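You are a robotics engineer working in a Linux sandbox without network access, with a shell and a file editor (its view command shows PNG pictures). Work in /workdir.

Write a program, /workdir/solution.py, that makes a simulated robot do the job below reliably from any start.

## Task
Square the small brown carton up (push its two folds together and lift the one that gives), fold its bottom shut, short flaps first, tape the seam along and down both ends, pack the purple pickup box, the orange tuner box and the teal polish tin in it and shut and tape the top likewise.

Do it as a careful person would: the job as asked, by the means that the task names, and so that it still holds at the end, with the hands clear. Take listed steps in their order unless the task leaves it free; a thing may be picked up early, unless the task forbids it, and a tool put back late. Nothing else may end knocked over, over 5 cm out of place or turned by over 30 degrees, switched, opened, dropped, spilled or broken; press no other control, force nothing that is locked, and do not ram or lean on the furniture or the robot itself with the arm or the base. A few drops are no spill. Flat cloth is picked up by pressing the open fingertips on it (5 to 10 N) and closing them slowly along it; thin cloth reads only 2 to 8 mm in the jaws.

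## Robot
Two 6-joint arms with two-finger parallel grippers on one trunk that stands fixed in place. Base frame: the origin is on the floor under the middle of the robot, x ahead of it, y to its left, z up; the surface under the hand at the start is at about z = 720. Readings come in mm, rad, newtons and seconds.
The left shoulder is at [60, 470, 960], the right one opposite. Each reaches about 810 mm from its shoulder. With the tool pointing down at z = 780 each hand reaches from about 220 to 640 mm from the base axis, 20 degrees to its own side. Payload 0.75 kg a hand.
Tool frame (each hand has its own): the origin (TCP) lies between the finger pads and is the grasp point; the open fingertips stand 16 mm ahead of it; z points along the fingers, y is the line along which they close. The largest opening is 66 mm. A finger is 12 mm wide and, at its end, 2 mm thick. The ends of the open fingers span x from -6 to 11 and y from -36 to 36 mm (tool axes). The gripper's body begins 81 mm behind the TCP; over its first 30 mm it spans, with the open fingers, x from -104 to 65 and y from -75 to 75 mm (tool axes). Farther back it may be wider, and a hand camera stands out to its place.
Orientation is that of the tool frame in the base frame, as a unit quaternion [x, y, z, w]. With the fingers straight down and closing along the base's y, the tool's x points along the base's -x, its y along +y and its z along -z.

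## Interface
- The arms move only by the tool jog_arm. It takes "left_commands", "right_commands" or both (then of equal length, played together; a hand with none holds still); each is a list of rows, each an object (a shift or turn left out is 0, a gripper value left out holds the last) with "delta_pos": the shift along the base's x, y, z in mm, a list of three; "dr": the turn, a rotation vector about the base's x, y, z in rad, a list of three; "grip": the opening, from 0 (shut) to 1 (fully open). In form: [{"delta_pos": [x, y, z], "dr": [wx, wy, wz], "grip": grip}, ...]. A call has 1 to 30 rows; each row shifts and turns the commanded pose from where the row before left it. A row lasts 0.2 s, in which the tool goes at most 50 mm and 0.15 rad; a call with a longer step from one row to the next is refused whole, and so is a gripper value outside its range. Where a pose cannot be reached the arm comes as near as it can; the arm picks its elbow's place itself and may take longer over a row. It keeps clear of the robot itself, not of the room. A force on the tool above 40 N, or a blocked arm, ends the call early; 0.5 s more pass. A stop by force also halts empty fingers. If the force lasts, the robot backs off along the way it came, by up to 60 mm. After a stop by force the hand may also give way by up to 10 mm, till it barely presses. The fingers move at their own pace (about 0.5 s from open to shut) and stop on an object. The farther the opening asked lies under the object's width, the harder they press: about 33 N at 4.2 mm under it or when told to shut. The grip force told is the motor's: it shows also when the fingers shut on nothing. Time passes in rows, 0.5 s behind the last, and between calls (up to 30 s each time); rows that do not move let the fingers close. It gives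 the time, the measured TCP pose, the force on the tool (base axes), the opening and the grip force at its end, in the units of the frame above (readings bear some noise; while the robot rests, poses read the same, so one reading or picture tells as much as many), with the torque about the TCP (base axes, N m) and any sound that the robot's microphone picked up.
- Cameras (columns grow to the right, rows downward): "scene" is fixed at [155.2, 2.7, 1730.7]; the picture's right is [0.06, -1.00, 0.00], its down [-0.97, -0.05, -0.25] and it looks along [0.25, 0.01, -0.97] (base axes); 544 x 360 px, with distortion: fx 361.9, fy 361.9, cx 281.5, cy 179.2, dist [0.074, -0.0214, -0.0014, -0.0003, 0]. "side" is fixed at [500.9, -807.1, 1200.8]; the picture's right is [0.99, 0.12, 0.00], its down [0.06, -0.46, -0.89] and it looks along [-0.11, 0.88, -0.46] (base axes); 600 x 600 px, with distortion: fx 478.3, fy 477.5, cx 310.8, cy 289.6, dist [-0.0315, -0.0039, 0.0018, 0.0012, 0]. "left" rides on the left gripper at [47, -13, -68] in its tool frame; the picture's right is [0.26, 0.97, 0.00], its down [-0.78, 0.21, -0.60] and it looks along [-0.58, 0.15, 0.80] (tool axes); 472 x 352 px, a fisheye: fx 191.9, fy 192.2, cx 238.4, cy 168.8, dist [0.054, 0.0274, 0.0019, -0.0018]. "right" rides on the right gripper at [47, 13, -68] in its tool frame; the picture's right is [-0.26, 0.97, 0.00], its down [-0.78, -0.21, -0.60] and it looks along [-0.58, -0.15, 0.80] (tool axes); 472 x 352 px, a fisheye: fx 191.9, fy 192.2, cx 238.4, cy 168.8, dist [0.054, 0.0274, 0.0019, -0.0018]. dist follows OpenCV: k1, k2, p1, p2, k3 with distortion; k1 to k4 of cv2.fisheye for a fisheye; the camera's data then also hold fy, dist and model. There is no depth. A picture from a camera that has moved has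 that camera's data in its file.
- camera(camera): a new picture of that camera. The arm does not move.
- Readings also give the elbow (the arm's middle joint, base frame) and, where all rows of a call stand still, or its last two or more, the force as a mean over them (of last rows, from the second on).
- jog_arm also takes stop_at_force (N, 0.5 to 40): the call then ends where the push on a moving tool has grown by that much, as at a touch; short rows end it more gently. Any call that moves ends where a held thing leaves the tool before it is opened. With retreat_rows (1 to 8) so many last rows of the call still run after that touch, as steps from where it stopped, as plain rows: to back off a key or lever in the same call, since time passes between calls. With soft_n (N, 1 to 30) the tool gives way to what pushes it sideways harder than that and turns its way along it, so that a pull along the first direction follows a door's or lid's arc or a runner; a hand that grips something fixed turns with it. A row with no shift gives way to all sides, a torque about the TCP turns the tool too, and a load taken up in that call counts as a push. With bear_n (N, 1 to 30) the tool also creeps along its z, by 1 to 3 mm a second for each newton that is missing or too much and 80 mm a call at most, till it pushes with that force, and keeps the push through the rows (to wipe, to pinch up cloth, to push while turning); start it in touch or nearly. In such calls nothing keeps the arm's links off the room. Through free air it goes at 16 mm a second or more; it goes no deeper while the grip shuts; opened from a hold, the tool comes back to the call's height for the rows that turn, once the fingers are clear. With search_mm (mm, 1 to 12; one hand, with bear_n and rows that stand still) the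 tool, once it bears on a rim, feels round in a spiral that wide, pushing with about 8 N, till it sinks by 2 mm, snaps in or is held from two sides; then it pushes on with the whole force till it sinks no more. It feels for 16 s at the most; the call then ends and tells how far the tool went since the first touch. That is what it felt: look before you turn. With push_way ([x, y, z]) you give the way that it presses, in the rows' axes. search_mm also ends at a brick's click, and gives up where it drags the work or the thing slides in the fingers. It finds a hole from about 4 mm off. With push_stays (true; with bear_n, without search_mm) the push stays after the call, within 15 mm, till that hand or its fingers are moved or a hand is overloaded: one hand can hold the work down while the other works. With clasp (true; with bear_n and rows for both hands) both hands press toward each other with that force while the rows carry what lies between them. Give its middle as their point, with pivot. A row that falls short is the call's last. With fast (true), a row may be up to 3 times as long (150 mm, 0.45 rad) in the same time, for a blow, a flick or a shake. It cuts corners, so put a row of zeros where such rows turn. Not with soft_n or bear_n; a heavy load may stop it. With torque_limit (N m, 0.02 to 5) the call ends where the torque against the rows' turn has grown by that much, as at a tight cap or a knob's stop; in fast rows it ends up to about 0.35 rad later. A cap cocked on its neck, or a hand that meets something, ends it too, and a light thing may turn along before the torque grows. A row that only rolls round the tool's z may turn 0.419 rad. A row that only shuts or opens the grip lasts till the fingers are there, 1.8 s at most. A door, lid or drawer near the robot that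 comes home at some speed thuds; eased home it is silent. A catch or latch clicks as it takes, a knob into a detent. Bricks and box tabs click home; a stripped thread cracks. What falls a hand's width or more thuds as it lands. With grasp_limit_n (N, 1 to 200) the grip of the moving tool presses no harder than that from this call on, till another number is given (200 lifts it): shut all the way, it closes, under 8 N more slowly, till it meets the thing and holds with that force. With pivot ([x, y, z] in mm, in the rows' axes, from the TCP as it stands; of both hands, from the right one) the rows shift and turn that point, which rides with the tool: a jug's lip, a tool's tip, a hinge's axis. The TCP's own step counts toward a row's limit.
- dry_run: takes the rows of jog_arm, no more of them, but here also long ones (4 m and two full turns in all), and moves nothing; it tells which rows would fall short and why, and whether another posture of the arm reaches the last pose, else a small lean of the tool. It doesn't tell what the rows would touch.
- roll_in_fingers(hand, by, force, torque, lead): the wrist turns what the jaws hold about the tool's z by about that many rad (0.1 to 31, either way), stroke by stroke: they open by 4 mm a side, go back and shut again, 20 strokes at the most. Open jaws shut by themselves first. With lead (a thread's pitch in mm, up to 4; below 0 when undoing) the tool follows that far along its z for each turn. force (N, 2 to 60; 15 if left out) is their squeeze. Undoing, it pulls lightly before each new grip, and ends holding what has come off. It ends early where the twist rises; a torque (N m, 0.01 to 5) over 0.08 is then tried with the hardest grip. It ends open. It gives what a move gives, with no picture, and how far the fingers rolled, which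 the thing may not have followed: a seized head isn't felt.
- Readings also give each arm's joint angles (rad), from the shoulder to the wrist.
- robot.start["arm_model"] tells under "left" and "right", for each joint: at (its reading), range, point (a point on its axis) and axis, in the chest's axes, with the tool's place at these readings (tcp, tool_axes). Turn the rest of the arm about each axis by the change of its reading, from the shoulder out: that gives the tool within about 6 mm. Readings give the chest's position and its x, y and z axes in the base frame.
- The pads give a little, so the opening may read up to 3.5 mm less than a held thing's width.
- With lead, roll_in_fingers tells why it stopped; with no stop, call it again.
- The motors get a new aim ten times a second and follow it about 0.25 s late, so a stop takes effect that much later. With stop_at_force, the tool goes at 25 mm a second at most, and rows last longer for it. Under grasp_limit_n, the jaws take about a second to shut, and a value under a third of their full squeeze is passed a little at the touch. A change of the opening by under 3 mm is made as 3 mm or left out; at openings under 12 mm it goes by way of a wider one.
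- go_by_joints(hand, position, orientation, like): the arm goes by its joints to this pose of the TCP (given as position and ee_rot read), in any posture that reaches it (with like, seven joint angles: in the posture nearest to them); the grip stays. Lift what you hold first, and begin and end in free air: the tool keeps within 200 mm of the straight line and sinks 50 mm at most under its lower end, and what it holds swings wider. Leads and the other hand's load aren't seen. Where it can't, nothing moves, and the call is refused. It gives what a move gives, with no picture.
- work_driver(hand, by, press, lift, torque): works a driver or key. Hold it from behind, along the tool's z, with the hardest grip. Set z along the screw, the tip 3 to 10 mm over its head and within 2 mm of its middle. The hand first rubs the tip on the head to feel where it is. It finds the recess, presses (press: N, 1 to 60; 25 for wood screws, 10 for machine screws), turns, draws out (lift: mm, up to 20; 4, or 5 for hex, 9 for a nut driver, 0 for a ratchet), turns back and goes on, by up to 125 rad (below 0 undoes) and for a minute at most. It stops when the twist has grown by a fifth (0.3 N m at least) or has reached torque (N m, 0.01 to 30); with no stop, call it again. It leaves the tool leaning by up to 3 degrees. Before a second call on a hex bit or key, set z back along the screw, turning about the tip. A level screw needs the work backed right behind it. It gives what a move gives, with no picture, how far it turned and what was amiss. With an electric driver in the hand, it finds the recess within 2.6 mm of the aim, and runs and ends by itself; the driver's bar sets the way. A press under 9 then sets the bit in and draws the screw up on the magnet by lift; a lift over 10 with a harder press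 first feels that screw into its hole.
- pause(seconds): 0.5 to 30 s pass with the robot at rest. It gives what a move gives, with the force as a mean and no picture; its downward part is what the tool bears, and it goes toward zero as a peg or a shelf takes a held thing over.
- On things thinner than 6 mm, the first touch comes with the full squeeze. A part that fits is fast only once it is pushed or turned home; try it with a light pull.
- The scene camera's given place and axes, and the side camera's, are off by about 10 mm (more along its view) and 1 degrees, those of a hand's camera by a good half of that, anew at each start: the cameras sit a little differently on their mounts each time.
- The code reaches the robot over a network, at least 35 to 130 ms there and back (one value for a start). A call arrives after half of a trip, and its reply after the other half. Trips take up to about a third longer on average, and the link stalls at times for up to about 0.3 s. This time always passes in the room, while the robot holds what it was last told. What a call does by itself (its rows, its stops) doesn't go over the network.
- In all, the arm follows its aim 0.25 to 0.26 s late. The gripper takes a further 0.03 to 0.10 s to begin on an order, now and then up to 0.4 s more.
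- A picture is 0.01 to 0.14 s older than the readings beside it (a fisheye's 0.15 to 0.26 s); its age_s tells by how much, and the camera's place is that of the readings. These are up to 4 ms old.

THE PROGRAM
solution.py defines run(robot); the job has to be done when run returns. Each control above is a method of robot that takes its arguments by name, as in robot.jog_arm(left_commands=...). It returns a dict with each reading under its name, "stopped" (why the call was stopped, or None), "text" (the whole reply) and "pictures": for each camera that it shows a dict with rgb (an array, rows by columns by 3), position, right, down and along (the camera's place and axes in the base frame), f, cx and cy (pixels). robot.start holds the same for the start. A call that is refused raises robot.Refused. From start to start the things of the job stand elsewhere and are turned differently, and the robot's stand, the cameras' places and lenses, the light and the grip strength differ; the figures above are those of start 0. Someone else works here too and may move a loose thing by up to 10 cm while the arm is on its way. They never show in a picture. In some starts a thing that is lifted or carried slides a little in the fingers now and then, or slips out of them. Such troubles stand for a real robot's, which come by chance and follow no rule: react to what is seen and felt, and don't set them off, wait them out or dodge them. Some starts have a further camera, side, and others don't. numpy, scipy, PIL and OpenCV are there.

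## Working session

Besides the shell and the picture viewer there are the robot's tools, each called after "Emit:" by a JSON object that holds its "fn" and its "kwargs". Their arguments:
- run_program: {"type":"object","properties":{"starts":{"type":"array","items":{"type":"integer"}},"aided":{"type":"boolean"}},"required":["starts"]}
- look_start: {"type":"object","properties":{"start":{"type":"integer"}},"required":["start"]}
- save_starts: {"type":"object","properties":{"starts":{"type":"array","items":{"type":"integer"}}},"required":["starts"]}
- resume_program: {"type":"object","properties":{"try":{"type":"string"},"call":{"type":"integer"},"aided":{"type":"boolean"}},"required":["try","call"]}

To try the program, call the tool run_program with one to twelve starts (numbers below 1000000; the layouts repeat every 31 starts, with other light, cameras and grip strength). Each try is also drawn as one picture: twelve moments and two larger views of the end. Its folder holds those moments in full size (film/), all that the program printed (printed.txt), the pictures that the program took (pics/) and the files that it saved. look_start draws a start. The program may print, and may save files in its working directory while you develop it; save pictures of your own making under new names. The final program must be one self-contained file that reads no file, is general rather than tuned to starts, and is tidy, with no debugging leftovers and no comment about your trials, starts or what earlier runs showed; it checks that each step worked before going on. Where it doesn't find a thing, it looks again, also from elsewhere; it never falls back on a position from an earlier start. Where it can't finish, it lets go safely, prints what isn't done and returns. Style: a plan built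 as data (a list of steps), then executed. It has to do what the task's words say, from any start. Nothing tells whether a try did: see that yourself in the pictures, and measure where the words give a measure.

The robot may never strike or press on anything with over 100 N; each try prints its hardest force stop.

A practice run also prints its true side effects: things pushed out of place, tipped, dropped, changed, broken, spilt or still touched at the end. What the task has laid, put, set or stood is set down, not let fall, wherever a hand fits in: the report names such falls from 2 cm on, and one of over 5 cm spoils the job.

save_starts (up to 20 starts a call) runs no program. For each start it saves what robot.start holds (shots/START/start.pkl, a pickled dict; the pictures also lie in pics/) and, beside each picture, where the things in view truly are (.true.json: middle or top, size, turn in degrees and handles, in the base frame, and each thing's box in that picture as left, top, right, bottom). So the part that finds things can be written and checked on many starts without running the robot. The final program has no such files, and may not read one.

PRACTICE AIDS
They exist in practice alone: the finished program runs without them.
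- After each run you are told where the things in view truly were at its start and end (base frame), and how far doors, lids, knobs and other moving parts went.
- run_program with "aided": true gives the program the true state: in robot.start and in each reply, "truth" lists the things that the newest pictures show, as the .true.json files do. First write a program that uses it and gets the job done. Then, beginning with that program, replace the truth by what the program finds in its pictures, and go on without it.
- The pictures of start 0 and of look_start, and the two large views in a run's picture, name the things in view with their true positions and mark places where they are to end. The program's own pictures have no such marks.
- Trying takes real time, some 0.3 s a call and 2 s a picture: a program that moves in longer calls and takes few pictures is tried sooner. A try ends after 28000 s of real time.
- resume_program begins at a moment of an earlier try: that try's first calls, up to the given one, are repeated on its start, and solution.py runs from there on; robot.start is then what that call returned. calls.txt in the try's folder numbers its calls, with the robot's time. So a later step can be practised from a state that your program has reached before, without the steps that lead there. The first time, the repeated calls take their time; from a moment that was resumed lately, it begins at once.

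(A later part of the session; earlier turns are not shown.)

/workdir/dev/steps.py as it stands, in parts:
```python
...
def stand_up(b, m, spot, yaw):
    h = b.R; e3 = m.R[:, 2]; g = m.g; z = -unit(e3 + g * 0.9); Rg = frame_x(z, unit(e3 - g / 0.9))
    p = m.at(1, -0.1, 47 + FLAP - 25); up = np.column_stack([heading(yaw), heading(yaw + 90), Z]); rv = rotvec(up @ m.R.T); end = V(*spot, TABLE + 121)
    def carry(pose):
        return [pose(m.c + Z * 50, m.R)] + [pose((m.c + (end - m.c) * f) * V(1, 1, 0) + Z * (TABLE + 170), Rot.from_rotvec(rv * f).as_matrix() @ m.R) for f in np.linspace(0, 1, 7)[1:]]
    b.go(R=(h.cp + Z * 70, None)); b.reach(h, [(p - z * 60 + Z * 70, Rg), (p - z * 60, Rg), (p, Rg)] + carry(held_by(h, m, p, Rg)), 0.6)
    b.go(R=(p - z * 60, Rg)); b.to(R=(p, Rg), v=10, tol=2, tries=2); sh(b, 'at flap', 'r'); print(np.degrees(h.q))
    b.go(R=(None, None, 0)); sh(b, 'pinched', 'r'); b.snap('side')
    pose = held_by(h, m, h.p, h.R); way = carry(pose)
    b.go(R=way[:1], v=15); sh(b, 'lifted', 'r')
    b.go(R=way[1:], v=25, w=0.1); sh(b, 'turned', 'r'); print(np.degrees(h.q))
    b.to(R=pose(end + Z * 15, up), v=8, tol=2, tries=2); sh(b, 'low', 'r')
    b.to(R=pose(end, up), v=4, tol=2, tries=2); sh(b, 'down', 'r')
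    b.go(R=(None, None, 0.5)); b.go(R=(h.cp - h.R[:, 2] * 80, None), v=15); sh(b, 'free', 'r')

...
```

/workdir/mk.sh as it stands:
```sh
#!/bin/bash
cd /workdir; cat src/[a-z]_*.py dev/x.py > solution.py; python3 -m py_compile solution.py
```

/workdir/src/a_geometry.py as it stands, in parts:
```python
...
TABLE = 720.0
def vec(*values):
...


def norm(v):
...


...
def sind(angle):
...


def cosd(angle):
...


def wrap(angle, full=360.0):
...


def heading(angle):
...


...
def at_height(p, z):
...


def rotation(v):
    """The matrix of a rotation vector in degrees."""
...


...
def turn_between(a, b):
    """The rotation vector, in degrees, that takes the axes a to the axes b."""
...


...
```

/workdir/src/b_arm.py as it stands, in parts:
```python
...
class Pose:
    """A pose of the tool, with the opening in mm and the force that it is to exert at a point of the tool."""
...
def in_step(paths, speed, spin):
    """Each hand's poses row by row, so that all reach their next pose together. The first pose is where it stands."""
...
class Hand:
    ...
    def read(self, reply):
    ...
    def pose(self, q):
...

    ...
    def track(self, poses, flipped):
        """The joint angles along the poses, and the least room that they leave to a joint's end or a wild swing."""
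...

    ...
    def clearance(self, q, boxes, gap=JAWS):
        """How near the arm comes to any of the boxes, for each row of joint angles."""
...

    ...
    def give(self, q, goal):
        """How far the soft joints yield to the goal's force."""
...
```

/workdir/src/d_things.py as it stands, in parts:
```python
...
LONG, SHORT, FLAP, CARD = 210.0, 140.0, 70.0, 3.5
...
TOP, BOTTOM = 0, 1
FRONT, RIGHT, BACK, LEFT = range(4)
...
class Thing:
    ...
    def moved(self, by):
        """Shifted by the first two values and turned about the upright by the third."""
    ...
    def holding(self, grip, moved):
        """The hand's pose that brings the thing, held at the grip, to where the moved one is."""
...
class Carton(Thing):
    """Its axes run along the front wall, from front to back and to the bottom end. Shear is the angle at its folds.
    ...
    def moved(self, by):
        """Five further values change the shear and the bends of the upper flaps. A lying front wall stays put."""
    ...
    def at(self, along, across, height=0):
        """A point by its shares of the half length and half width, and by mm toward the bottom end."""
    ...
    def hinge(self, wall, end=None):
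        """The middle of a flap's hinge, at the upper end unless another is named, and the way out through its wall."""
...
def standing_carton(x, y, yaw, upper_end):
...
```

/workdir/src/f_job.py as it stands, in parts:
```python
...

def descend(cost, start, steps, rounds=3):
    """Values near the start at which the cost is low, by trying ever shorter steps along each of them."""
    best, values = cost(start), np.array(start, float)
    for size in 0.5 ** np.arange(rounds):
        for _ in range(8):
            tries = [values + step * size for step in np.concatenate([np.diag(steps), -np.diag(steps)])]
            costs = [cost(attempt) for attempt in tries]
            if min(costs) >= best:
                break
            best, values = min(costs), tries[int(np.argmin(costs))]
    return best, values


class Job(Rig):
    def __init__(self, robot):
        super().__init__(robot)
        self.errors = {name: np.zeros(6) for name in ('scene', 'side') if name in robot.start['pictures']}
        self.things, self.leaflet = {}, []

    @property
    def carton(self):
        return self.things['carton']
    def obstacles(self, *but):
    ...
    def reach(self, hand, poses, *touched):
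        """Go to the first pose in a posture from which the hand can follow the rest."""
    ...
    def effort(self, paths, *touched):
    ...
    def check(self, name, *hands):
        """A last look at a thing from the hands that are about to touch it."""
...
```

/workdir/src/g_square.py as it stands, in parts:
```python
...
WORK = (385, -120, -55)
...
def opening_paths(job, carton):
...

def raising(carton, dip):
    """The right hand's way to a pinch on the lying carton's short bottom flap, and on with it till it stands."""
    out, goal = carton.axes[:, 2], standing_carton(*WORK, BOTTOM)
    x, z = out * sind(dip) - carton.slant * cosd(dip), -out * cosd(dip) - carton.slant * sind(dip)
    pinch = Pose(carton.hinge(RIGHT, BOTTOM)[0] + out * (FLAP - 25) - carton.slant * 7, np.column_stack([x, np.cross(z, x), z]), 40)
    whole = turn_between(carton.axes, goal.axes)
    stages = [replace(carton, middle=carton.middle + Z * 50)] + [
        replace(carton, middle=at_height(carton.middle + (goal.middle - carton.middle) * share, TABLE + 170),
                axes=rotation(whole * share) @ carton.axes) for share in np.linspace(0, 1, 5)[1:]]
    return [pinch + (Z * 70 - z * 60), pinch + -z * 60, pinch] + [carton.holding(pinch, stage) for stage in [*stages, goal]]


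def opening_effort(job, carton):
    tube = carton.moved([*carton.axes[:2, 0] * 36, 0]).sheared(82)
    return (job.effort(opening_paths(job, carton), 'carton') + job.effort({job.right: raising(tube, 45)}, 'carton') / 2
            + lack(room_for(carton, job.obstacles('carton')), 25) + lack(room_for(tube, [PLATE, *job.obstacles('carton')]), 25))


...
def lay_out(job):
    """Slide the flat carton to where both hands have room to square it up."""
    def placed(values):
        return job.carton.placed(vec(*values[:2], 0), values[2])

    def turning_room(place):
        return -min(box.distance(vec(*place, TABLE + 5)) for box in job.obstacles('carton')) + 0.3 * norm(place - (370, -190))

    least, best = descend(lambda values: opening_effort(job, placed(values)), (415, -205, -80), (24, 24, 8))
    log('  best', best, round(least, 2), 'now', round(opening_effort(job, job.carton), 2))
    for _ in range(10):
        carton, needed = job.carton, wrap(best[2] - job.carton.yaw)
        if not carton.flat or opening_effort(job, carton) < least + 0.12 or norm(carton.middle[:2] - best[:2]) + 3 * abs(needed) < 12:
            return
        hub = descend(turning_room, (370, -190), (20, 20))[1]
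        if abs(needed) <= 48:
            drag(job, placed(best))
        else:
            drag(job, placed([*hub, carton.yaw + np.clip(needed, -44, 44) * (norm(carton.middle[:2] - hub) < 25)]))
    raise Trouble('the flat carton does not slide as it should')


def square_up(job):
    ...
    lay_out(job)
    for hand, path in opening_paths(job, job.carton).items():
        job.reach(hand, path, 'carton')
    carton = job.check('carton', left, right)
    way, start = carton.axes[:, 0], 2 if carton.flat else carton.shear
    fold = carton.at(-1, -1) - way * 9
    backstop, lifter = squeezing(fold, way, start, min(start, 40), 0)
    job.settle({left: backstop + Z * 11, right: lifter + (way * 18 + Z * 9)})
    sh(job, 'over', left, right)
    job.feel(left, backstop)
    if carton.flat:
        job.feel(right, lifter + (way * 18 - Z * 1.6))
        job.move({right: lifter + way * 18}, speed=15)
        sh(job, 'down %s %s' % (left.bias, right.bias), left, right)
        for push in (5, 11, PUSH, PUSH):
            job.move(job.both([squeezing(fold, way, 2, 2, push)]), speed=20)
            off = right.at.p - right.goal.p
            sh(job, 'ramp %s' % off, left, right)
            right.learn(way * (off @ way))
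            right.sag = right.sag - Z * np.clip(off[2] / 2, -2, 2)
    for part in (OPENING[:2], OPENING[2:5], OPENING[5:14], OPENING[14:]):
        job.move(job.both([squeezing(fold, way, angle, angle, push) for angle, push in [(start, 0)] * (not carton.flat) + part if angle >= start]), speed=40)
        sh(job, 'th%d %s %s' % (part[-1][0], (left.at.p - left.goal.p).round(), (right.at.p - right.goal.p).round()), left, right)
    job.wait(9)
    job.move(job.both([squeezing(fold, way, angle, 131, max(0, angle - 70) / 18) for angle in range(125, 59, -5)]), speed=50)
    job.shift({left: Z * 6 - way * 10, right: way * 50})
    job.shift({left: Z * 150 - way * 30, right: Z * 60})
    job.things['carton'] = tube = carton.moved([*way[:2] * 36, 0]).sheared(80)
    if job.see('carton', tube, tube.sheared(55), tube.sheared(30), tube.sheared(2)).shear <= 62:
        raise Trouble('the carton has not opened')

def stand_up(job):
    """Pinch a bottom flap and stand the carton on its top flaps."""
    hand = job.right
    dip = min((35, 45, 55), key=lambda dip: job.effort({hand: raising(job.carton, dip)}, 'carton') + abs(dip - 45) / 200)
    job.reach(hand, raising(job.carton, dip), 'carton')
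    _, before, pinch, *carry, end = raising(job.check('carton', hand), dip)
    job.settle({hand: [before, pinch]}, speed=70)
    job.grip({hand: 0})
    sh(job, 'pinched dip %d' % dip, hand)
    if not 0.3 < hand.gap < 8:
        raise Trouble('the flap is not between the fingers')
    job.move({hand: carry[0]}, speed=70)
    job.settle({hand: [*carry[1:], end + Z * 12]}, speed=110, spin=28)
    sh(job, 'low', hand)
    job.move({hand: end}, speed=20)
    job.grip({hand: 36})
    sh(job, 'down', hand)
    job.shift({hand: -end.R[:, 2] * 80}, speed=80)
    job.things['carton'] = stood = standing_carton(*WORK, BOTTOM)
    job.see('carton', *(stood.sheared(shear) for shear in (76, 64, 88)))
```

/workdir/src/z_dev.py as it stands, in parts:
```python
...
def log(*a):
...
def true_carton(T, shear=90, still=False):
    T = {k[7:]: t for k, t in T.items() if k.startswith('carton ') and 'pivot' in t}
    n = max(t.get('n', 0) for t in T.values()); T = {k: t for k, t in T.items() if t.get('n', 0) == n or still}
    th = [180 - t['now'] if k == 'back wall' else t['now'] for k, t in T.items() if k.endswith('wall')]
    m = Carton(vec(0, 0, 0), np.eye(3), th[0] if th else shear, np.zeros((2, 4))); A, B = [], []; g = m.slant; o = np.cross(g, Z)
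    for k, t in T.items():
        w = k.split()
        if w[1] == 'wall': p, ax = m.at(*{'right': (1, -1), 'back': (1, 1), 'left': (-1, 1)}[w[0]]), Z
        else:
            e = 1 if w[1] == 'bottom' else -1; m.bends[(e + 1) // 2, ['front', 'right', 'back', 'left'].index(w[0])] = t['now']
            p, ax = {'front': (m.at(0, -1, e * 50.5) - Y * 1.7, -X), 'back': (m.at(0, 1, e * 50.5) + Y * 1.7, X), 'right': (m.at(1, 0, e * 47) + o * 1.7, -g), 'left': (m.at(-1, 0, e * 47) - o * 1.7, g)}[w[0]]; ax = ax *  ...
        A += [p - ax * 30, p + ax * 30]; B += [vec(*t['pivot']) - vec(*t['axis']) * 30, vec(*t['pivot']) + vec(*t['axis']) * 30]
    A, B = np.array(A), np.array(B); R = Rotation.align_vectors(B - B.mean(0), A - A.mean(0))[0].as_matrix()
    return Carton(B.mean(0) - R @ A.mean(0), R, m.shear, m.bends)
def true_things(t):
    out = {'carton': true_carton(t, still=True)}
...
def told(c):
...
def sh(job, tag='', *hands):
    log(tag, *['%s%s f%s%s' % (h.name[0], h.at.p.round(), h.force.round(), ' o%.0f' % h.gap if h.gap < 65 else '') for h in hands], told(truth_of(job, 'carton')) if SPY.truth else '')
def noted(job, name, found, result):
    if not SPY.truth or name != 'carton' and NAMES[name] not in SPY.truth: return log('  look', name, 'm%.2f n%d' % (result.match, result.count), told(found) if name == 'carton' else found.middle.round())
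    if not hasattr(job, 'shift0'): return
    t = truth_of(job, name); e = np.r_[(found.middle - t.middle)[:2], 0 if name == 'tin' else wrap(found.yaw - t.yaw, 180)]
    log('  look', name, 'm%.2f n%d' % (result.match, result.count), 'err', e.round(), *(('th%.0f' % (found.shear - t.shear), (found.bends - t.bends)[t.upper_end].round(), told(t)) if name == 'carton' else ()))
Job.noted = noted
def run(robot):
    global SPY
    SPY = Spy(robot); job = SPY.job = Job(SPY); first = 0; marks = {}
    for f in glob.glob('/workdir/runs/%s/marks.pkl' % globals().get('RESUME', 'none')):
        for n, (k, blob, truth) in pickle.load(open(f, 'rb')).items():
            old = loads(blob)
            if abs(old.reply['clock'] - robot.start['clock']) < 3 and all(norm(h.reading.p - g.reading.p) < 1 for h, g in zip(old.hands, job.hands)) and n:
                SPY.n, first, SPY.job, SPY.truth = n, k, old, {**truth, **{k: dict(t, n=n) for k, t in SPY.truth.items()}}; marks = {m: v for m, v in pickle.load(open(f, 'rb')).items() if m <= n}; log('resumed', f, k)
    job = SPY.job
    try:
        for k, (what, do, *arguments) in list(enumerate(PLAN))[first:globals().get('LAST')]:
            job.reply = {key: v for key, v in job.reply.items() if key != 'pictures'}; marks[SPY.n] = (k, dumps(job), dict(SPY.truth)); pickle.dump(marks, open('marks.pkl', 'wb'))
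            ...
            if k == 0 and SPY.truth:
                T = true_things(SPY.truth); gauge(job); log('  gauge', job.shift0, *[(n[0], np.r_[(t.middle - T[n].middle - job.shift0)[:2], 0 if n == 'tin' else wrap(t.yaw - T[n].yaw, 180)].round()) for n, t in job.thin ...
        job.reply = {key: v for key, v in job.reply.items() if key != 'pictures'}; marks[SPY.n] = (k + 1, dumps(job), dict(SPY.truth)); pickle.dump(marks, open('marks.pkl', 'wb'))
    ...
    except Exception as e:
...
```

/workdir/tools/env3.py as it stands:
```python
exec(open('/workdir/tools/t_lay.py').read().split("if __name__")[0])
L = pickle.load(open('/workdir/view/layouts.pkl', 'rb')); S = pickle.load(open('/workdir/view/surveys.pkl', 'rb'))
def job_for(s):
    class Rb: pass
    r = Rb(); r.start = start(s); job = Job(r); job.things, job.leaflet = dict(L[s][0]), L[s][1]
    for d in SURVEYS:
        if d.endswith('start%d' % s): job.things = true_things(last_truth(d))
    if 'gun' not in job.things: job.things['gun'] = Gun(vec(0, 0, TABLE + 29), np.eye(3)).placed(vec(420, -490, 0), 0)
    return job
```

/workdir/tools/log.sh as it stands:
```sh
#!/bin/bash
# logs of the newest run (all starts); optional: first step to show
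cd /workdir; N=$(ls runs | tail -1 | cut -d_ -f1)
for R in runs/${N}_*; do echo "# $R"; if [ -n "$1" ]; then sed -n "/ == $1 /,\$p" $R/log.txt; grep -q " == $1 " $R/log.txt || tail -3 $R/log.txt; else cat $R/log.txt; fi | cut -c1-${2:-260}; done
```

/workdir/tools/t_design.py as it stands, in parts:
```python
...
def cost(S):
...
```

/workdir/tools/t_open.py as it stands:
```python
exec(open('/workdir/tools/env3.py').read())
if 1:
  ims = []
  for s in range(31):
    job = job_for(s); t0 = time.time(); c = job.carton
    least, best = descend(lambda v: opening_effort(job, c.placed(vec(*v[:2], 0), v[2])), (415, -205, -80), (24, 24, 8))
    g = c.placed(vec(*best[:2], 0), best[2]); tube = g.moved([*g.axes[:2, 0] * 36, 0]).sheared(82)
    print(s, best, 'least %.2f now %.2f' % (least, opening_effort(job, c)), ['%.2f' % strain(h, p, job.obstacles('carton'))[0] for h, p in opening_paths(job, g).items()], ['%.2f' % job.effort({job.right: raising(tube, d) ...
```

```bash
cd /workdir; python3 - <<'E'
s=open('src/g_square.py').read()
a=s.index('def raising('); b=s.index('def opening_effort')
s=s[:a]+'''def raising(carton, dip=48):
    """The right hand's way to a pinch on the lying carton's short bottom flap, and on with it till it stands."""
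    out, goal = carton.axes[:, 2], standing_carton(*WORK, BOTTOM).moved([0, 0, 180])
    x, z = out * sind(dip) - carton.slant * cosd(dip), -out * cosd(dip) - carton.slant * sind(dip)
    pinch = Pose(carton.hinge(RIGHT, BOTTOM)[0] + out * (FLAP - 22) - carton.slant * 12, np.column_stack([x, np.cross(z, x), z]), 40)
    whole = turn_between(carton.axes, goal.axes)
    stages = [replace(carton, middle=carton.middle + Z * 60)] + [
        replace(carton, middle=at_height(carton.middle + (goal.middle - carton.middle) * share, TABLE + 185),
                axes=rotation(whole * share) @ carton.axes) for share in np.linspace(0, 1, 7)[1:]]
    return [pinch + (Z * 40 - z * 66), pinch + -z * 60, pinch] + [carton.holding(pinch, stage) for stage in [*stages, goal]]


'''+s[b:]
s=s.replace("raising(tube, 45)","raising(tube)")
s=s.replace('''    dip = min((35, 45, 55), key=lambda dip: job.effort({hand: raising(job.carton, dip)}, 'carton') + abs(dip - 45) / 200)
    job.reach(hand, raising(job.carton, dip), 'carton')
    _, before, pinch, *carry, end = raising(job.check('carton', hand), dip)
''','''    job.reach(hand, raising(job.carton), 'carton')
    _, before, pinch, *carry, end = raising(job.check('carton', hand))
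''').replace("'pinched dip %d' % dip","'pinched'")
open('src/g_square.py','w').write(s)
s=open('tools/t_open.py').read()
s=s.replace("for d in (35, 45, 55)","for d in (48,)").replace("'%.1fs' % (time.time() - t0))","""why(job.right, opening_paths(job, g)[job.right], job))""")
open('tools/t_open.py','w').write(s)
open('tools/env3.py','a').write('''
def why(h, P, job, *but):
    st = in_step({h: P}, 200, 50)[h]; q, room = max((h.track(st, f) for f in (0, 1)), key=lambda r: r[1]); cl = h.clearance(q, job.obstacles('carton', *but), max(p.gap or 0 for p in P))
    k = int(np.argmax([norm(p.force) for p in st]))
    return 'room%.2f cl%d@%d/%d str%d jump%.2f q5[%d %d]' % (room, cl.min(), cl.argmin(), len(cl), norm(h.pose(q[k] + h.give(q[k], st[k])).p - h.pose(q[k]).p), np.abs(np.diff(q, axis=0)).max(), *np.degrees([q[:, 4].min(), q[:, 4].max()]))
''')
E
python3 tools/t_open.py
```

```text
0 [ 439. -181.  -86.] least 0.01 now 1.80 ['0.00', '0.00'] ['0.02'] room 72 95 drag 4.10 room0.50 cl31@2/14 str47 jump0.20 q5[41 66]
1 [ 403. -217.  -88.] least 1.80 now 1.04 ['0.01', '1.43'] ['0.72'] room 26 97 drag 7.23 room0.51 cl-4@2/14 str37 jump0.19 q5[37 66]
2 [ 433. -157.  -84.] least 0.02 now 84.61 ['0.00', '0.01'] ['0.02'] room 58 79 drag 21.04 room0.50 cl26@2/14 str49 jump0.20 q5[41 66]
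3 [ 439. -229.  -80.] least 0.64 now 5.79 ['0.44', '0.19'] ['0.02'] room 35 64 drag 16.42 room0.49 cl16@2/14 str52 jump0.17 q5[48 75]
4 [ 433. -133.  -86.] least 0.02 now 3.45 ['0.00', '0.00'] ['0.03'] room 105 114 drag 0.46 room0.49 cl25@2/14 str48 jump0.21 q5[39 62]
5 [ 445. -193.  -86.] least 3.91 now 26.49 ['0.82', '3.07'] ['0.02'] room 23 62 drag 8.37 room0.51 cl-18@2/14 str49 jump0.19 q5[42 68]
6 [ 421. -133.  -82.] least 0.05 now 114.35 ['0.00', '0.01'] ['0.07'] room 111 102 drag 0.57 room0.50 cl25@2/14 str49 jump0.20 q5[41 65]
7 [421. -49. -86.] least 0.15 now 7.69 ['0.00', '0.01'] ['0.26'] room 23 48 drag 0.07 room0.46 cl26@2/14 str49 jump0.24 q5[36 55]
8 [ 427. -157.  -82.] least 0.92 now 3.24 ['0.53', '0.30'] ['0.03'] room 18 46 drag 1.29 room0.51 cl11@1/14 str49 jump0.19 q5[42 67]
9 [ 427. -163.  -80.] least 0.99 now 4.00 ['0.54', '0.27'] ['0.02'] room 14 43 drag 1.86 room0.51 cl13@1/14 str51 jump0.19 q5[44 69]
10 [ 403. -151.  -88.] least 0.83 now 13.75 ['0.35', '0.11'] ['0.73'] room 22 49 drag 1.31 room0.48 cl16@2/14 str39 jump0.22 q5[34 61]
11 [ 451. -121.  -80.] least 0.85 now 2.15 ['0.00', '0.84'] ['0.02'] room 59 81 drag 0.34 room0.44 cl11@2/14 str59 jump0.19 q5[46 67]
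12 [ 457. -139.  -88.] least 0.73 now 156.02 ['0.54', '0.15'] ['0.02'] room 20 33 drag 3.09 room0.49 cl16@2/14 str51 jump0.21 q5[40 62]
13 [ 415. -157.  -80.] least 0.91 now 9.81 ['0.57', '0.29'] ['0.12'] room 25 52 drag 15.08 room0.51 cl11@1/14 str49 jump0.19 q5[42 68]
14 [ 421. -223.  -80.] least 3.15 now 3.31 ['0.03', '3.06'] ['0.05'] room 20 98 drag 11.52 room0.52 cl-18@2/14 str48 jump0.17 q5[46 74]
15 [ 427. -157.  -80.] least 0.90 now 4.00 ['0.54', '0.34'] ['0.02'] room 23 56 drag 1.52 room0.50 cl11@1/14 str51 jump0.19 q5[44 69]
16 [ 427. -205.  -82.] least 6.93 now 4.39 ['0.00', '4.46'] ['0.03'] room -14 43 drag 9.02 room0.52 cl-27@3/14 str48 jump0.18 q5[44 71]
17 [ 439. -181.  -88.] least 0.17 now 441.18 ['0.08', '0.06'] ['0.02'] room 21 27 drag 43.92 room0.50 cl18@2/14 str45 jump0.20 q5[39 65]
18 [ 427. -157.  -84.] least 0.05 now 4.14 ['0.00', '0.02'] ['0.06'] room 73 102 drag 3.71 room0.50 cl21@2/14 str47 jump0.20 q5[40 65]
19 [ 433. -193.  -84.] least 6.92 now 3.66 ['0.00', '4.45'] ['0.02'] room -14 55 drag 6.08 room0.51 cl-27@2/14 str48 jump0.19 q5[43 69]
20 [ 427. -133.  -84.] least 0.03 now 3.36 ['0.00', '0.00'] ['0.06'] room 84 112 drag 0.93 room0.49 cl25@2/14 str48 jump0.21 q5[40 64]
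21 [ 415. -211.  -80.] least 1.02 now 6.03 ['0.80', '0.16'] ['0.10'] room 38 67 drag 30.50 room0.53 cl14@2/14 str47 jump0.17 q5[45 72]
22 [ 427. -133.  -84.] least 0.03 now 15.36 ['0.00', '0.00'] ['0.06'] room 44 62 drag 5.92 room0.49 cl25@2/14 str48 jump0.21 q5[40 64]
23 [ 403. -211.  -82.] least 2.79 now 14.31 ['0.43', '0.31'] ['0.33'] room -3 6 drag 28.64 room0.52 cl11@2/14 str43 jump0.18 q5[42 70]
24 [ 421. -205.  -80.] least 3.13 now 3.84 ['0.01', '3.10'] ['0.05'] room 23 72 drag 6.71 room0.52 cl-18@2/14 str48 jump0.17 q5[45 72]
25 [ 421. -139.  -80.] least 0.18 now 46.15 ['0.09', '0.07'] ['0.04'] room 53 86 drag 8.21 room0.51 cl21@2/14 str51 jump0.19 q5[43 67]
26 [ 415. -229.  -70.] least 0.31 now 59.07 ['0.05', '0.23'] ['0.02'] room 21 52 drag 12.26 room0.45 cl19@2/14 str54 jump0.15 q5[54 82]
27 [ 427. -157.  -82.] least 0.04 now 2.20 ['0.01', '0.01'] ['0.03'] room 33 58 drag 3.71 room0.51 cl25@2/14 str49 jump0.19 q5[42 67]
28 [ 421. -217.  -80.] least 3.10 now 3.33 ['0.00', '3.06'] ['0.05'] room 22 49 drag 9.89 room0.52 cl-18@2/14 str48 jump0.17 q5[46 73]
29 [ 421. -157.  -80.] least 0.88 now 2.65 ['0.54', '0.31'] ['0.05'] room 42 71 drag 6.65 room0.51 cl11@1/14 str50 jump0.19 q5[43 68]
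30 [ 463. -163.  -80.] least 0.70 now 20.46 ['0.00', '0.69'] ['0.02'] room 53 82 drag 4.13 room0.43 cl18@2/14 str60 jump0.18 q5[49 71]
```

```bash
cd /workdir; python3 - <<'E'
s=open('src/f_job.py').read()
a=s.index('def descend('); b=s.index('class Job(')
s=s[:a]+'''def descend(cost, values, steps):
    """Values near the given ones at which the cost is low, by trying ever shorter steps along each of them."""
    best, values = cost(values), np.array(values, float)
    for size in (1, 0.5, 0.25):
        for _ in range(6):
            tries = [values + step * size for step in np.concatenate([np.diag(steps), -np.diag(steps)])]
            costs = [cost(attempt) for attempt in tries]
            if min(costs) >= best:
                break
            best, values = min(costs), tries[int(np.argmin(costs))]
    return best, values


def minimise(cost, *ranges):
    """The least cost and its values, from the best few points of a grid."""
    starts = sorted(product(*ranges), key=cost)[:3]
    return min((descend(cost, start, [(r[1] - r[0]) / 2 for r in ranges]) for start in starts), key=lambda found: found[0])


'''+s[b:]
open('src/f_job.py','w').write(s)
s=open('src/g_square.py').read()
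s=s.replace("descend(lambda values: opening_effort(job, placed(values)), (415, -205, -80), (24, 24, 8))","minimise(lambda values: opening_effort(job, placed(values)),\n                           range(385, 480, 30), range(-240, -90, 35), range(-100, -50, 15))")
open('src/g_square.py','w').write(s)
s=open('tools/t_open.py').read()
s=s.replace("descend(lambda v: opening_effort(job, c.placed(vec(*v[:2], 0), v[2])), (415, -205, -80), (24, 24, 8))","minimise(lambda v: opening_effort(job, c.placed(vec(*v[:2], 0), v[2])), range(385, 480, 30), range(-240, -90, 35), range(-100, -50, 15))")
s=s.replace("why(job.right, opening_paths(job, g)[job.right], job))","why(job.left, opening_paths(job, g)[job.left], job), '%.0fs' % (time.time()-t0))").replace("for s in range(31)","for s in (0,1,2,3,5,7,9,10,11,12,16,17,18,19,21,23,24,26,27,30)")
open('tools/t_open.py','w').write(s)
E
python3 tools/t_open.py
```

```text
0 [ 433.8 -183.1  -85. ] least 0.01 now 1.80 ['0.00', '0.00'] ['0.02'] room 73 103 drag 3.88 room0.22 cl38@5/13 str40 jump0.38 q5[28 44] 5s
1 [ 448.8 -139.4  -92.5] least 0.16 now 1.04 ['0.11', '0.04'] ['0.02'] room 23 52 drag 3.72 room0.19 cl23@12/13 str53 jump0.28 q5[39 50] 4s
2 [ 441.2 -161.2  -86.9] least 0.01 now 84.61 ['0.00', '0.00'] ['0.02'] room 53 80 drag 20.16 room0.23 cl75@5/13 str43 jump0.35 q5[31 44] 5s
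3 [ 441.2 -231.2  -79.4] least 0.61 now 5.79 ['0.45', '0.16'] ['0.02'] room 39 68 drag 17.68 room0.15 cl9@5/13 str34 jump0.37 q5[22 46] 4s
5 [ 490.  -156.9  -85. ] least 1.83 now 26.49 ['0.39', '1.06'] ['0.02'] room 12 16 drag 7.19 room0.15 cl10@12/13 str49 jump0.31 q5[34 50] 3s
7 [426.2 -51.9 -85. ] least 0.12 now 7.69 ['0.00', '0.06'] ['0.10'] room 22 48 drag 0.07 room0.31 cl23@5/13 str33 jump0.39 q5[-35 -27] 6s
9 [ 422.5 -165.6  -81.2] least 0.93 now 4.00 ['0.53', '0.30'] ['0.05'] room 18 48 drag 1.87 room0.21 cl6@12/13 str32 jump0.49 q5[-37 -22] 4s
10 [ 392.5 -156.9  -85. ] least 1.01 now 13.75 ['0.15', '0.23'] ['1.26'] room 31 57 drag 1.42 room0.22 cl15@5/13 str32 jump0.48 q5[24 36] 4s
11 [ 482.5 -126.2  -85. ] least 0.88 now 2.15 ['0.02', '0.86'] ['0.02'] room 54 53 drag 1.77 room0.23 cl21@5/13 str46 jump0.33 q5[33 46] 3s
12 [ 467.5 -135.   -88.8] least 0.75 now 156.02 ['0.42', '0.12'] ['0.02'] room 14 21 drag 3.72 room0.20 cl9@12/13 str50 jump0.30 q5[36 48] 4s
16 [ 415.  -130.6 -100. ] least 3.08 now 4.39 ['0.76', '1.40'] ['0.92'] room 8 97 drag 0.11 room0.19 cl9@5/13 str57 jump0.24 q5[44 52] 4s
17 [ 441.2 -183.1  -88.8] least 0.14 now 441.18 ['0.04', '0.08'] ['0.02'] room 22 25 drag 45.33 room0.17 cl21@5/13 str48 jump0.32 q5[33 48] 4s
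18 [ 433.8 -156.9  -85. ] least 0.04 now 4.14 ['0.00', '0.03'] ['0.02'] room 73 102 drag 3.71 room0.27 cl23@4/13 str39 jump0.39 q5[28 41] 4s
19 [381.2 -91.2 -98.1] least 2.27 now 3.66 ['0.74', '0.09'] ['2.72'] room 18 49 drag 0.00 room0.34 cl3@5/13 str44 jump0.28 q5[36 44] 4s
21 [ 407.5 -213.8  -77.5] least 1.12 now 6.03 ['0.87', '0.18'] ['0.13'] room 34 64 drag 30.86 room0.15 cl2@5/13 str26 jump0.55 q5[16 38] 3s
23 [ 422.5 -266.2  -70. ] least 0.47 now 14.31 ['0.09', '0.34'] ['0.02'] room 20 49 drag 31.39 room0.14 cl25@12/13 str16 jump0.25 q5[11 44] 4s
24 [ 463.8 -200.6  -70. ] least 2.27 now 3.84 ['0.08', '1.85'] ['0.02'] room 10 52 drag 11.83 room0.17 cl18@5/13 str22 jump0.53 q5[12 39] 4s
26 [ 415.  -231.2  -70. ] least 0.30 now 59.07 ['0.01', '0.23'] ['0.02'] room 19 52 drag 12.97 room0.19 cl23@5/13 str17 jump0.51 q5[8 38] 3s
27 [ 426.2 -161.2  -83.1] least 0.03 now 2.20 ['0.00', '0.01'] ['0.04'] room 37 62 drag 3.71 room0.26 cl24@5/13 str35 jump0.44 q5[25 39] 4s
30 [ 463.8 -126.2  -90.6] least 0.15 now 20.46 ['0.07', '0.05'] ['0.02'] room 21 44 drag 0.89 room0.21 cl28@5/13 str52 jump0.28 q5[38 49] 6s
```

```bash
cd /workdir; python3 - <<'E'
s=open('src/z_dev.py').read()
s=s.replace('''    return Carton(B.mean(0) - R @ A.mean(0), R, m.shear, m.bends)
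''','''    if abs(R[2, 2]) > 0.7 and R[:, 0] @ heading(-55) < 0: return Carton(B.mean(0) - R @ A.mean(0), R * (-1, -1, 1), m.shear, np.roll(m.bends, 2, 1))
    return Carton(B.mean(0) - R @ A.mean(0), R, m.shear, m.bends)
''')
s=s.replace("'%s%s f%s%s' % (h.name[0], h.at.p.round(), h.force.round(),","'%s e%s f%s%s' % (h.name[0], (h.at.p - h.goal.p).round(), h.force.round(),")
s=s.replace("log('  gauge', job.shift0, *[(n[0], np.r_[(t.middle - T[n].middle - job.shift0)[:2], 0 if n == 'tin' else wrap(t.yaw - T[n].yaw, 180)].round()) for n, t in job.things.items() if n in T])","log('  gauge', job.shift0, *[n[0] + str(np.r_[(t.middle - T[n].middle - job.shift0)[:2], 0 if n == 'tin' else wrap(t.yaw - T[n].yaw, 180)].round()) for n, t in job.things.items() if n in T])")
s=s.replace("""    log('  look', name, 'm%.2f n%d' % (result.match, result.count), 'err', e.round(), *(('th%.0f' % (found.shear - t.shear), (found.bends - t.bends)[t.upper_end].round(), told(t)) if name == 'carton' else ()))""",
"""    log('  look', name[:6], 'm%.2f n%d' % (result.match, result.count), 'err', e.round(), *(('th%.0f' % (found.shear - t.shear), '' if t.lying else (found.bends - t.bends)[t.upper_end].round(), told(t)) if name == 'carton' else ()))""")
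open('src/z_dev.py','w').write(s)
s=open('src/g_square.py').read()
s=s.replace("sh(job, 'ramp %s' % off, left, right)","sh(job, 'ramp', left, right)").replace("sh(job, 'th%d %s %s' % (part[-1][0], (left.at.p - left.goal.p).round(), (right.at.p - right.goal.p).round()), left, right)","sh(job, 'th%d' % part[-1][0], left, right)").replace("    sh(job, 'over', left, right)\n","")
open('src/g_square.py','w').write(s)
E
./mk.sh
```

```text
(no output)
```

Emit:
{"fn": "run_program", "kwargs": {"starts": [0,17,21,30], "aided": true}}

```text
start 0: the program ran to its end; ended at 120 s after 53 calls; force stops 0; side effects: none; picture: runs/064_start0/film.png
truly, at the start (base frame, mm): small brown carton middle [357.0, -93.0, 722.0], turned -82.0 degrees; purple pickup box middle [366.0, 298.0, 749.0], turned 46.0 degrees; small brown carton inside top [313.0, -99.0, 793.0], turned -82.0 degrees; orange tuner box middle [431.0, 228.0, 751.0], turned 39.0 degrees; teal polish tin middle [496.0, 158.0, 754.0], turned 43.0 degrees; small brown carton left wall middle [352.0, -58.0, 728.0], turned to 2.0 degrees (shut 90.0, open 0.0); order board middle [431.0, 228.0, 724.0], turned 43.0 degrees; small brown carton left bottom flap middle [270.0, -70.0, 728.0], turned to 0.0 degrees (shut 90.0, open 0.0); small brown carton front bottom flap middle [271.0, -105.0, 722.0], turned to 0.0 degrees (shut 90.0, open 0.0); small brown carton left top flap middle [433.0, -46.0, 728.0], turned to 0.0 degrees (shut 90.0, open 0.0); small brown carton front top flap middle [442.0, -80.0, 722.0], turned to 0.0 degrees (shut 90.0, open 0.0); small brown carton back wall middle [377.0, -231.0, 731.0], turned to 178.0 degrees (shut 90.0, open 0.0); small brown carton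 back bottom flap middle [291.0, -243.0, 731.0], turned to 0.0 degrees (shut 90.0, open 0.0); small brown carton back top flap middle [462.0, -219.0, 731.0], turned to 0.0 degrees (shut 90.0, open 0.0); small brown carton right wall middle [382.0, -266.0, 724.0], turned to 2.0 degrees (shut 90.0, open 0.0); small brown carton right bottom flap middle [300.0, -278.0, 724.0], turned to -0.0 degrees (shut 90.0, open 0.0)
truly, at the end (base frame, mm): purple pickup box middle [366.0, 298.0, 749.0], turned 46.0 degrees; small brown carton inside top [313.0, -99.0, 793.0], turned -82.0 degrees; orange tuner box middle [431.0, 228.0, 751.0], turned 39.0 degrees; teal polish tin middle [496.0, 158.0, 754.0], turned 43.0 degrees; red tape gun middle [378.0, -535.0, 749.0], turned -15.0 degrees
truly, parts that move: small brown carton left wall turns from 90 (shut) to 0 (open) degrees: 2 at the start, 2 to 2 on the way, 2 at the end; small brown carton left bottom flap turns from 90 (shut) to 0 (open) degrees: 0 at the start, 0 to 0 on the way, 0 at the end; small brown carton front bottom flap turns from 90 (shut) to 0 (open) degrees: 0 at the start, 0 to 0 on the way, 0 at the end; small brown carton left top flap turns from 90 (shut) to 0 (open) degrees: 0 at the start, 0 to 0 on the way, 0 at the end; small brown carton front top flap turns from 90 (shut) to 0 (open) degrees: 0 at the start, 0 to 0 on the way, 0 at the end; small brown carton back wall turns from 90 (shut) to 0 (open) degrees: 178 at the start, 178 to 178 on the way, 178 at the end; small brown carton back bottom flap turns from 90 (shut) to 0 (open) degrees: 0 at the start, 0 to 0 on the way, 0 at the end; small brown carton back top flap turns from 90 (shut) to 0 (open) degrees: 0 at the start, 0 to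 0 on the way, 0 at the end

start 17: the program ran to its end; ended at 118 s after 53 calls; force stops 0; side effects: none; picture: runs/064_start17/film.png
truly, at the start (base frame, mm): small brown carton middle [397.0, -205.0, 722.0], turned 129.0 degrees; purple pickup box middle [298.0, 127.0, 749.0], turned 118.0 degrees; small brown carton inside top [432.0, -177.0, 793.0], turned 129.0 degrees; orange tuner box middle [385.0, 166.0, 751.0], turned 111.0 degrees; teal polish tin middle [471.0, 206.0, 754.0], turned 115.0 degrees; small brown carton left wall middle [419.0, -232.0, 728.0], turned to 2.0 degrees (shut 90.0, open 0.0); small brown carton left top flap middle [356.0, -284.0, 728.0], turned to 0.0 degrees (shut 90.0, open 0.0); small brown carton left bottom flap middle [483.0, -180.0, 728.0], turned to 0.0 degrees (shut 90.0, open 0.0); small brown carton front top flap middle [330.0, -260.0, 722.0], turned to 0.0 degrees (shut 90.0, open 0.0); small brown carton front bottom flap middle [464.0, -150.0, 722.0], turned to 0.0 degrees (shut 90.0, open 0.0); small brown carton back wall middle [308.0, -97.0, 731.0], turned to 178.0 degrees (shut 90.0, open 0.0); small brown carton back top flap middle [242.0, -152.0, 731.0], turned to 0.0 degrees (shut 90.0, open 0.0); small brown carton back bottom flap middle [375.0, -42.0, 731.0], turned to 0.0 degrees (shut 90.0, open 0.0); order board middle [385.0, 166.0, 724.0], turned 115.0 degrees; carton leaflet middle [700.0, -121.0, 853.0], turned -99.0 degrees; small brown carton right top flap middle [222.0, -122.0, 724.0], turned to -0.0 degrees (shut 90.0, open 0.0)
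truly, at the end (base frame, mm): small brown carton middle [397.0, -205.0, 722.0], turned 129.0 degrees; purple pickup box middle [298.0, 127.0, 749.0], turned 118.0 degrees; small brown carton inside top [432.0, -177.0, 793.0], turned 129.0 degrees; orange tuner box middle [385.0, 166.0, 751.0], turned 111.0 degrees; teal polish tin middle [471.0, 206.0, 754.0], turned 115.0 degrees; red tape gun middle [375.0, -549.0, 749.0], turned 20.0 degrees
truly, parts that move: small brown carton left wall turns from 90 (shut) to 0 (open) degrees: 2 at the start, 2 to 2 on the way, 2 at the end; small brown carton left top flap turns from 90 (shut) to 0 (open) degrees: 0 at the start, 0 to 0 on the way, 0 at the end; small brown carton left bottom flap turns from 90 (shut) to 0 (open) degrees: 0 at the start, 0 to 0 on the way, 0 at the end; small brown carton front top flap turns from 90 (shut) to 0 (open) degrees: 0 at the start, 0 to 0 on the way, 0 at the end; small brown carton front bottom flap turns from 90 (shut) to 0 (open) degrees: 0 at the start, 0 to 0 on the way, 0 at the end; small brown carton back wall turns from 90 (shut) to 0 (open) degrees: 178 at the start, 178 to 178 on the way, 178 at the end; small brown carton back top flap turns from 90 (shut) to 0 (open) degrees: 0 at the start, 0 to 0 on the way, 0 at the end; small brown carton back bottom flap turns from 90 (shut) to 0 (open) degrees: 0 at the start, 0 to 0 on the way, 0 at the end

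start 21: the program ran to its end; ended at 118 s after 53 calls; force stops 0; side effects: none; picture: runs/064_start21/film.png
truly, at the start (base frame, mm): small brown carton middle [484.0, -162.0, 722.0], turned -87.0 degrees; purple pickup box middle [401.0, 253.0, 749.0], turned 5.0 degrees; small brown carton inside top [440.0, -164.0, 793.0], turned -87.0 degrees; orange tuner box middle [404.0, 158.0, 751.0], turned -2.0 degrees; teal polish tin middle [406.0, 63.0, 754.0], turned 2.0 degrees; small brown carton front bottom flap middle [398.0, -166.0, 722.0], turned to 0.0 degrees (shut 90.0, open 0.0); small brown carton left bottom flap middle [400.0, -131.0, 728.0], turned to 0.0 degrees (shut 90.0, open 0.0); small brown carton left wall middle [482.0, -126.0, 728.0], turned to 2.0 degrees (shut 90.0, open 0.0); small brown carton back bottom flap middle [405.0, -306.0, 731.0], turned to 0.0 degrees (shut 90.0, open 0.0); small brown carton back wall middle [491.0, -301.0, 731.0], turned to 178.0 degrees (shut 90.0, open 0.0); order board middle [404.0, 158.0, 724.0], turned 2.0 degrees; small brown carton left top flap middle [565.0, -122.0, 728.0], turned to 0.0 degrees (shut 90.0, open 0.0); small brown carton front top flap middle [570.0, -157.0, 722.0], turned to 0.0 degrees (shut 90.0, open 0.0); small brown carton back top flap middle [578.0, -297.0, 731.0], turned to 0.0 degrees (shut 90.0, open 0.0); red tape gun middle [505.0, -500.0, 749.0], turned -16.0 degrees; carton leaflet middle [827.0, -132.0, 853.0], turned -94.0 degrees
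truly, at the end (base frame, mm): small brown carton middle [484.0, -162.0, 722.0], turned -87.0 degrees; purple pickup box middle [401.0, 253.0, 749.0], turned 5.0 degrees; small brown carton inside top [440.0, -164.0, 793.0], turned -87.0 degrees; orange tuner box middle [404.0, 158.0, 751.0], turned -2.0 degrees; teal polish tin middle [406.0, 63.0, 754.0], turned 2.0 degrees; red tape gun middle [505.0, -500.0, 749.0], turned -16.0 degrees
truly, parts that move: small brown carton front bottom flap turns from 90 (shut) to 0 (open) degrees: 0 at the start, 0 to 0 on the way, 0 at the end; small brown carton left bottom flap turns from 90 (shut) to 0 (open) degrees: 0 at the start, 0 to 0 on the way, 0 at the end; small brown carton left wall turns from 90 (shut) to 0 (open) degrees: 2 at the start, 2 to 2 on the way, 2 at the end; small brown carton back bottom flap turns from 90 (shut) to 0 (open) degrees: 0 at the start, 0 to 0 on the way, 0 at the end; small brown carton back wall turns from 90 (shut) to 0 (open) degrees: 178 at the start, 178 to 178 on the way, 178 at the end; small brown carton left top flap turns from 90 (shut) to 0 (open) degrees: 0 at the start, 0 to 0 on the way, 0 at the end; small brown carton front top flap turns from 90 (shut) to 0 (open) degrees: 0 at the start, 0 to 0 on the way, 0 at the end; small brown carton back top flap turns from 90 (shut) to 0 (open) degrees: 0 at the start, 0 to 0 on the way, 0 at the end
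solution.py:1455: UserWarning: Optimal rotation is not uniquely or poorly defined for the given sets of vectors.
  A, B = np.array(A), np.array(B); R = Rotation.align_vectors(B - B.mean(0), A - A.mean(0))[0].as_matrix()

start 30: the program ran to its end; ended at 116 s after 53 calls; force stops 0; side effects: none; picture: runs/064_start30/film.png
truly, at the start (base frame, mm): small brown carton middle [362.0, -124.0, 722.0], turned -121.0 degrees; purple pickup box middle [289.0, 128.0, 749.0], turned 138.0 degrees; small brown carton inside top [324.0, -101.0, 793.0], turned -121.0 degrees; orange tuner box middle [356.0, 195.0, 751.0], turned 131.0 degrees; teal polish tin middle [423.0, 263.0, 754.0], turned 135.0 degrees; order board middle [356.0, 195.0, 724.0], turned 135.0 degrees; small brown carton left wall middle [380.0, -94.0, 728.0], turned to 2.0 degrees (shut 90.0, open 0.0); small brown carton left bottom flap middle [310.0, -51.0, 728.0], turned to 0.0 degrees (shut 90.0, open 0.0); small brown carton front bottom flap middle [288.0, -79.0, 722.0], turned to 0.0 degrees (shut 90.0, open 0.0); small brown carton back wall middle [289.0, -244.0, 731.0], turned to 178.0 degrees (shut 90.0, open 0.0); small brown carton left top flap middle [450.0, -137.0, 728.0], turned to 0.0 degrees (shut 90.0, open 0.0); small brown carton front top flap middle [435.0, -169.0, 722.0], turned to 0.0 degrees (shut 90.0, open 0.0); small brown carton back bottom flap middle [215.0, -199.0, 731.0], turned to 0.0 degrees (shut 90.0, open 0.0); small brown carton back top flap middle [362.0, -289.0, 731.0], turned to 0.0 degrees (shut 90.0, open 0.0); small brown carton right wall middle [270.0, -274.0, 724.0], turned to 2.0 degrees (shut 90.0, open 0.0); small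 brown carton right top flap middle [341.0, -317.0, 724.0], turned to -0.0 degrees (shut 90.0, open 0.0)
truly, at the end (base frame, mm): purple pickup box middle [289.0, 128.0, 749.0], turned 138.0 degrees; small brown carton inside top [324.0, -101.0, 793.0], turned -121.0 degrees; orange tuner box middle [356.0, 195.0, 751.0], turned 131.0 degrees; teal polish tin middle [423.0, 263.0, 754.0], turned 135.0 degrees; red tape gun middle [367.0, -477.0, 749.0], turned 2.0 degrees; small brown carton right top flap middle [341.0, -317.0, 724.0], turned to -0.0 degrees (shut 90.0, open 0.0)
truly, parts that move: small brown carton left wall turns from 90 (shut) to 0 (open) degrees: 2 at the start, 2 to 2 on the way, 2 at the end; small brown carton left bottom flap turns from 90 (shut) to 0 (open) degrees: 0 at the start, 0 to 0 on the way, 0 at the end; small brown carton front bottom flap turns from 90 (shut) to 0 (open) degrees: 0 at the start, 0 to 0 on the way, 0 at the end; small brown carton back wall turns from 90 (shut) to 0 (open) degrees: 178 at the start, 178 to 178 on the way, 178 at the end; small brown carton left top flap turns from 90 (shut) to 0 (open) degrees: 0 at the start, 0 to 0 on the way, 0 at the end; small brown carton front top flap turns from 90 (shut) to 0 (open) degrees: 0 at the start, 0 to 0 on the way, 0 at the end; small brown carton back bottom flap turns from 90 (shut) to 0 (open) degrees: 0 at the start, 0 to 0 on the way, 0 at the end; small brown carton back top flap turns from 90 (shut) to 0 (open) degrees: 0 at the start, 0 to 0 on the way, 0 at the end
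solution.py:1455: UserWarning: Optimal rotation is not uniquely or poorly defined for the given sets of vectors.
  A, B = np.array(A), np.array(B); R = Rotation.align_vectors(B - B.mean(0), A - A.mean(0))[0].as_matrix()
```

```bash
cd /workdir; tools/log.sh 1 400 | head -30
```

```text
# runs/064_start0
48 == 1 square the carton up t103
48  best [441.2 -183.1 -86.9] 0.0 now 1.8
48 FAILED ^^^^^^ File "solution.py", line 1089, in descend best, values = cost(values), np.array(values, float) ~~~~^^^^^^^^ File "solution.py", line 1323, in turning_room return -min(box.distance(vec(*place, TABLE + 5)) for box in job.obstacles('carton')) + 0.3 * norm(place - (370, -190)) ~~~~~~^~~~~~~~~~~~~ TypeError: unsupported operand type(s) for -: 'tuple' and 'tuple' [('square_up', 1345), (
53  l e[-2 8 9] f[0 0 0] r e[-3 -14 11] f[0 -1 -1] C[367 -161 726] d-82 th2
# runs/064_start17
48 == 1 square the carton up t102
48  best [433.8 -187.5 -85] 0.4 now 449.7
48 FAILED ^^^^^^ File "solution.py", line 1089, in descend best, values = cost(values), np.array(values, float) ~~~~^^^^^^^^ File "solution.py", line 1323, in turning_room return -min(box.distance(vec(*place, TABLE + 5)) for box in job.obstacles('carton')) + 0.3 * norm(place - (370, -190)) ~~~~~~^~~~~~~~~~~~~ TypeError: unsupported operand type(s) for -: 'tuple' and 'tuple' [('square_up', 1345), (
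53  l e[5 13 15] f[2 -1 0] r e[5 -6 11] f[0 -1 -1] C[363 -148 726] d129 th2
# runs/064_start21
48 == 1 square the carton up t102
48  best [422.5 -209.4 -77.5] 1.3 now 5.4
48 FAILED ^^^^^^ File "solution.py", line 1089, in descend best, values = cost(values), np.array(values, float) ~~~~^^^^^^^^ File "solution.py", line 1323, in turning_room return -min(box.distance(vec(*place, TABLE + 5)) for box in job.obstacles('carton')) + 0.3 * norm(place - (370, -190)) ~~~~~~^~~~~~~~~~~~~ TypeError: unsupported operand type(s) for -: 'tuple' and 'tuple' [('square_up', 1345), (
53  l e[-5 1 3] f[-1 0 0] r e[4 4 10] f[1 0 0] C[440 -234 674] d-89 tip2 th2
# runs/064_start30
48 == 1 square the carton up t100
48  best [463.8 -126.2 -90.6] 0.2 now 21.7
48 FAILED ^^^^^^ File "solution.py", line 1089, in descend best, values = cost(values), np.array(values, float) ~~~~^^^^^^^^ File "solution.py", line 1323, in turning_room return -min(box.distance(vec(*place, TABLE + 5)) for box in job.obstacles('carton')) + 0.3 * norm(place - (370, -190)) ~~~~~~^~~~~~~~~~~~~ TypeError: unsupported operand type(s) for -: 'tuple' and 'tuple' [('square_up', 1345), (
53  l e[6 0 9] f[-1 1 -1] r e[-10 3 7] f[0 0 -1] C[367 -209 768] d-123 tip2 th2
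```

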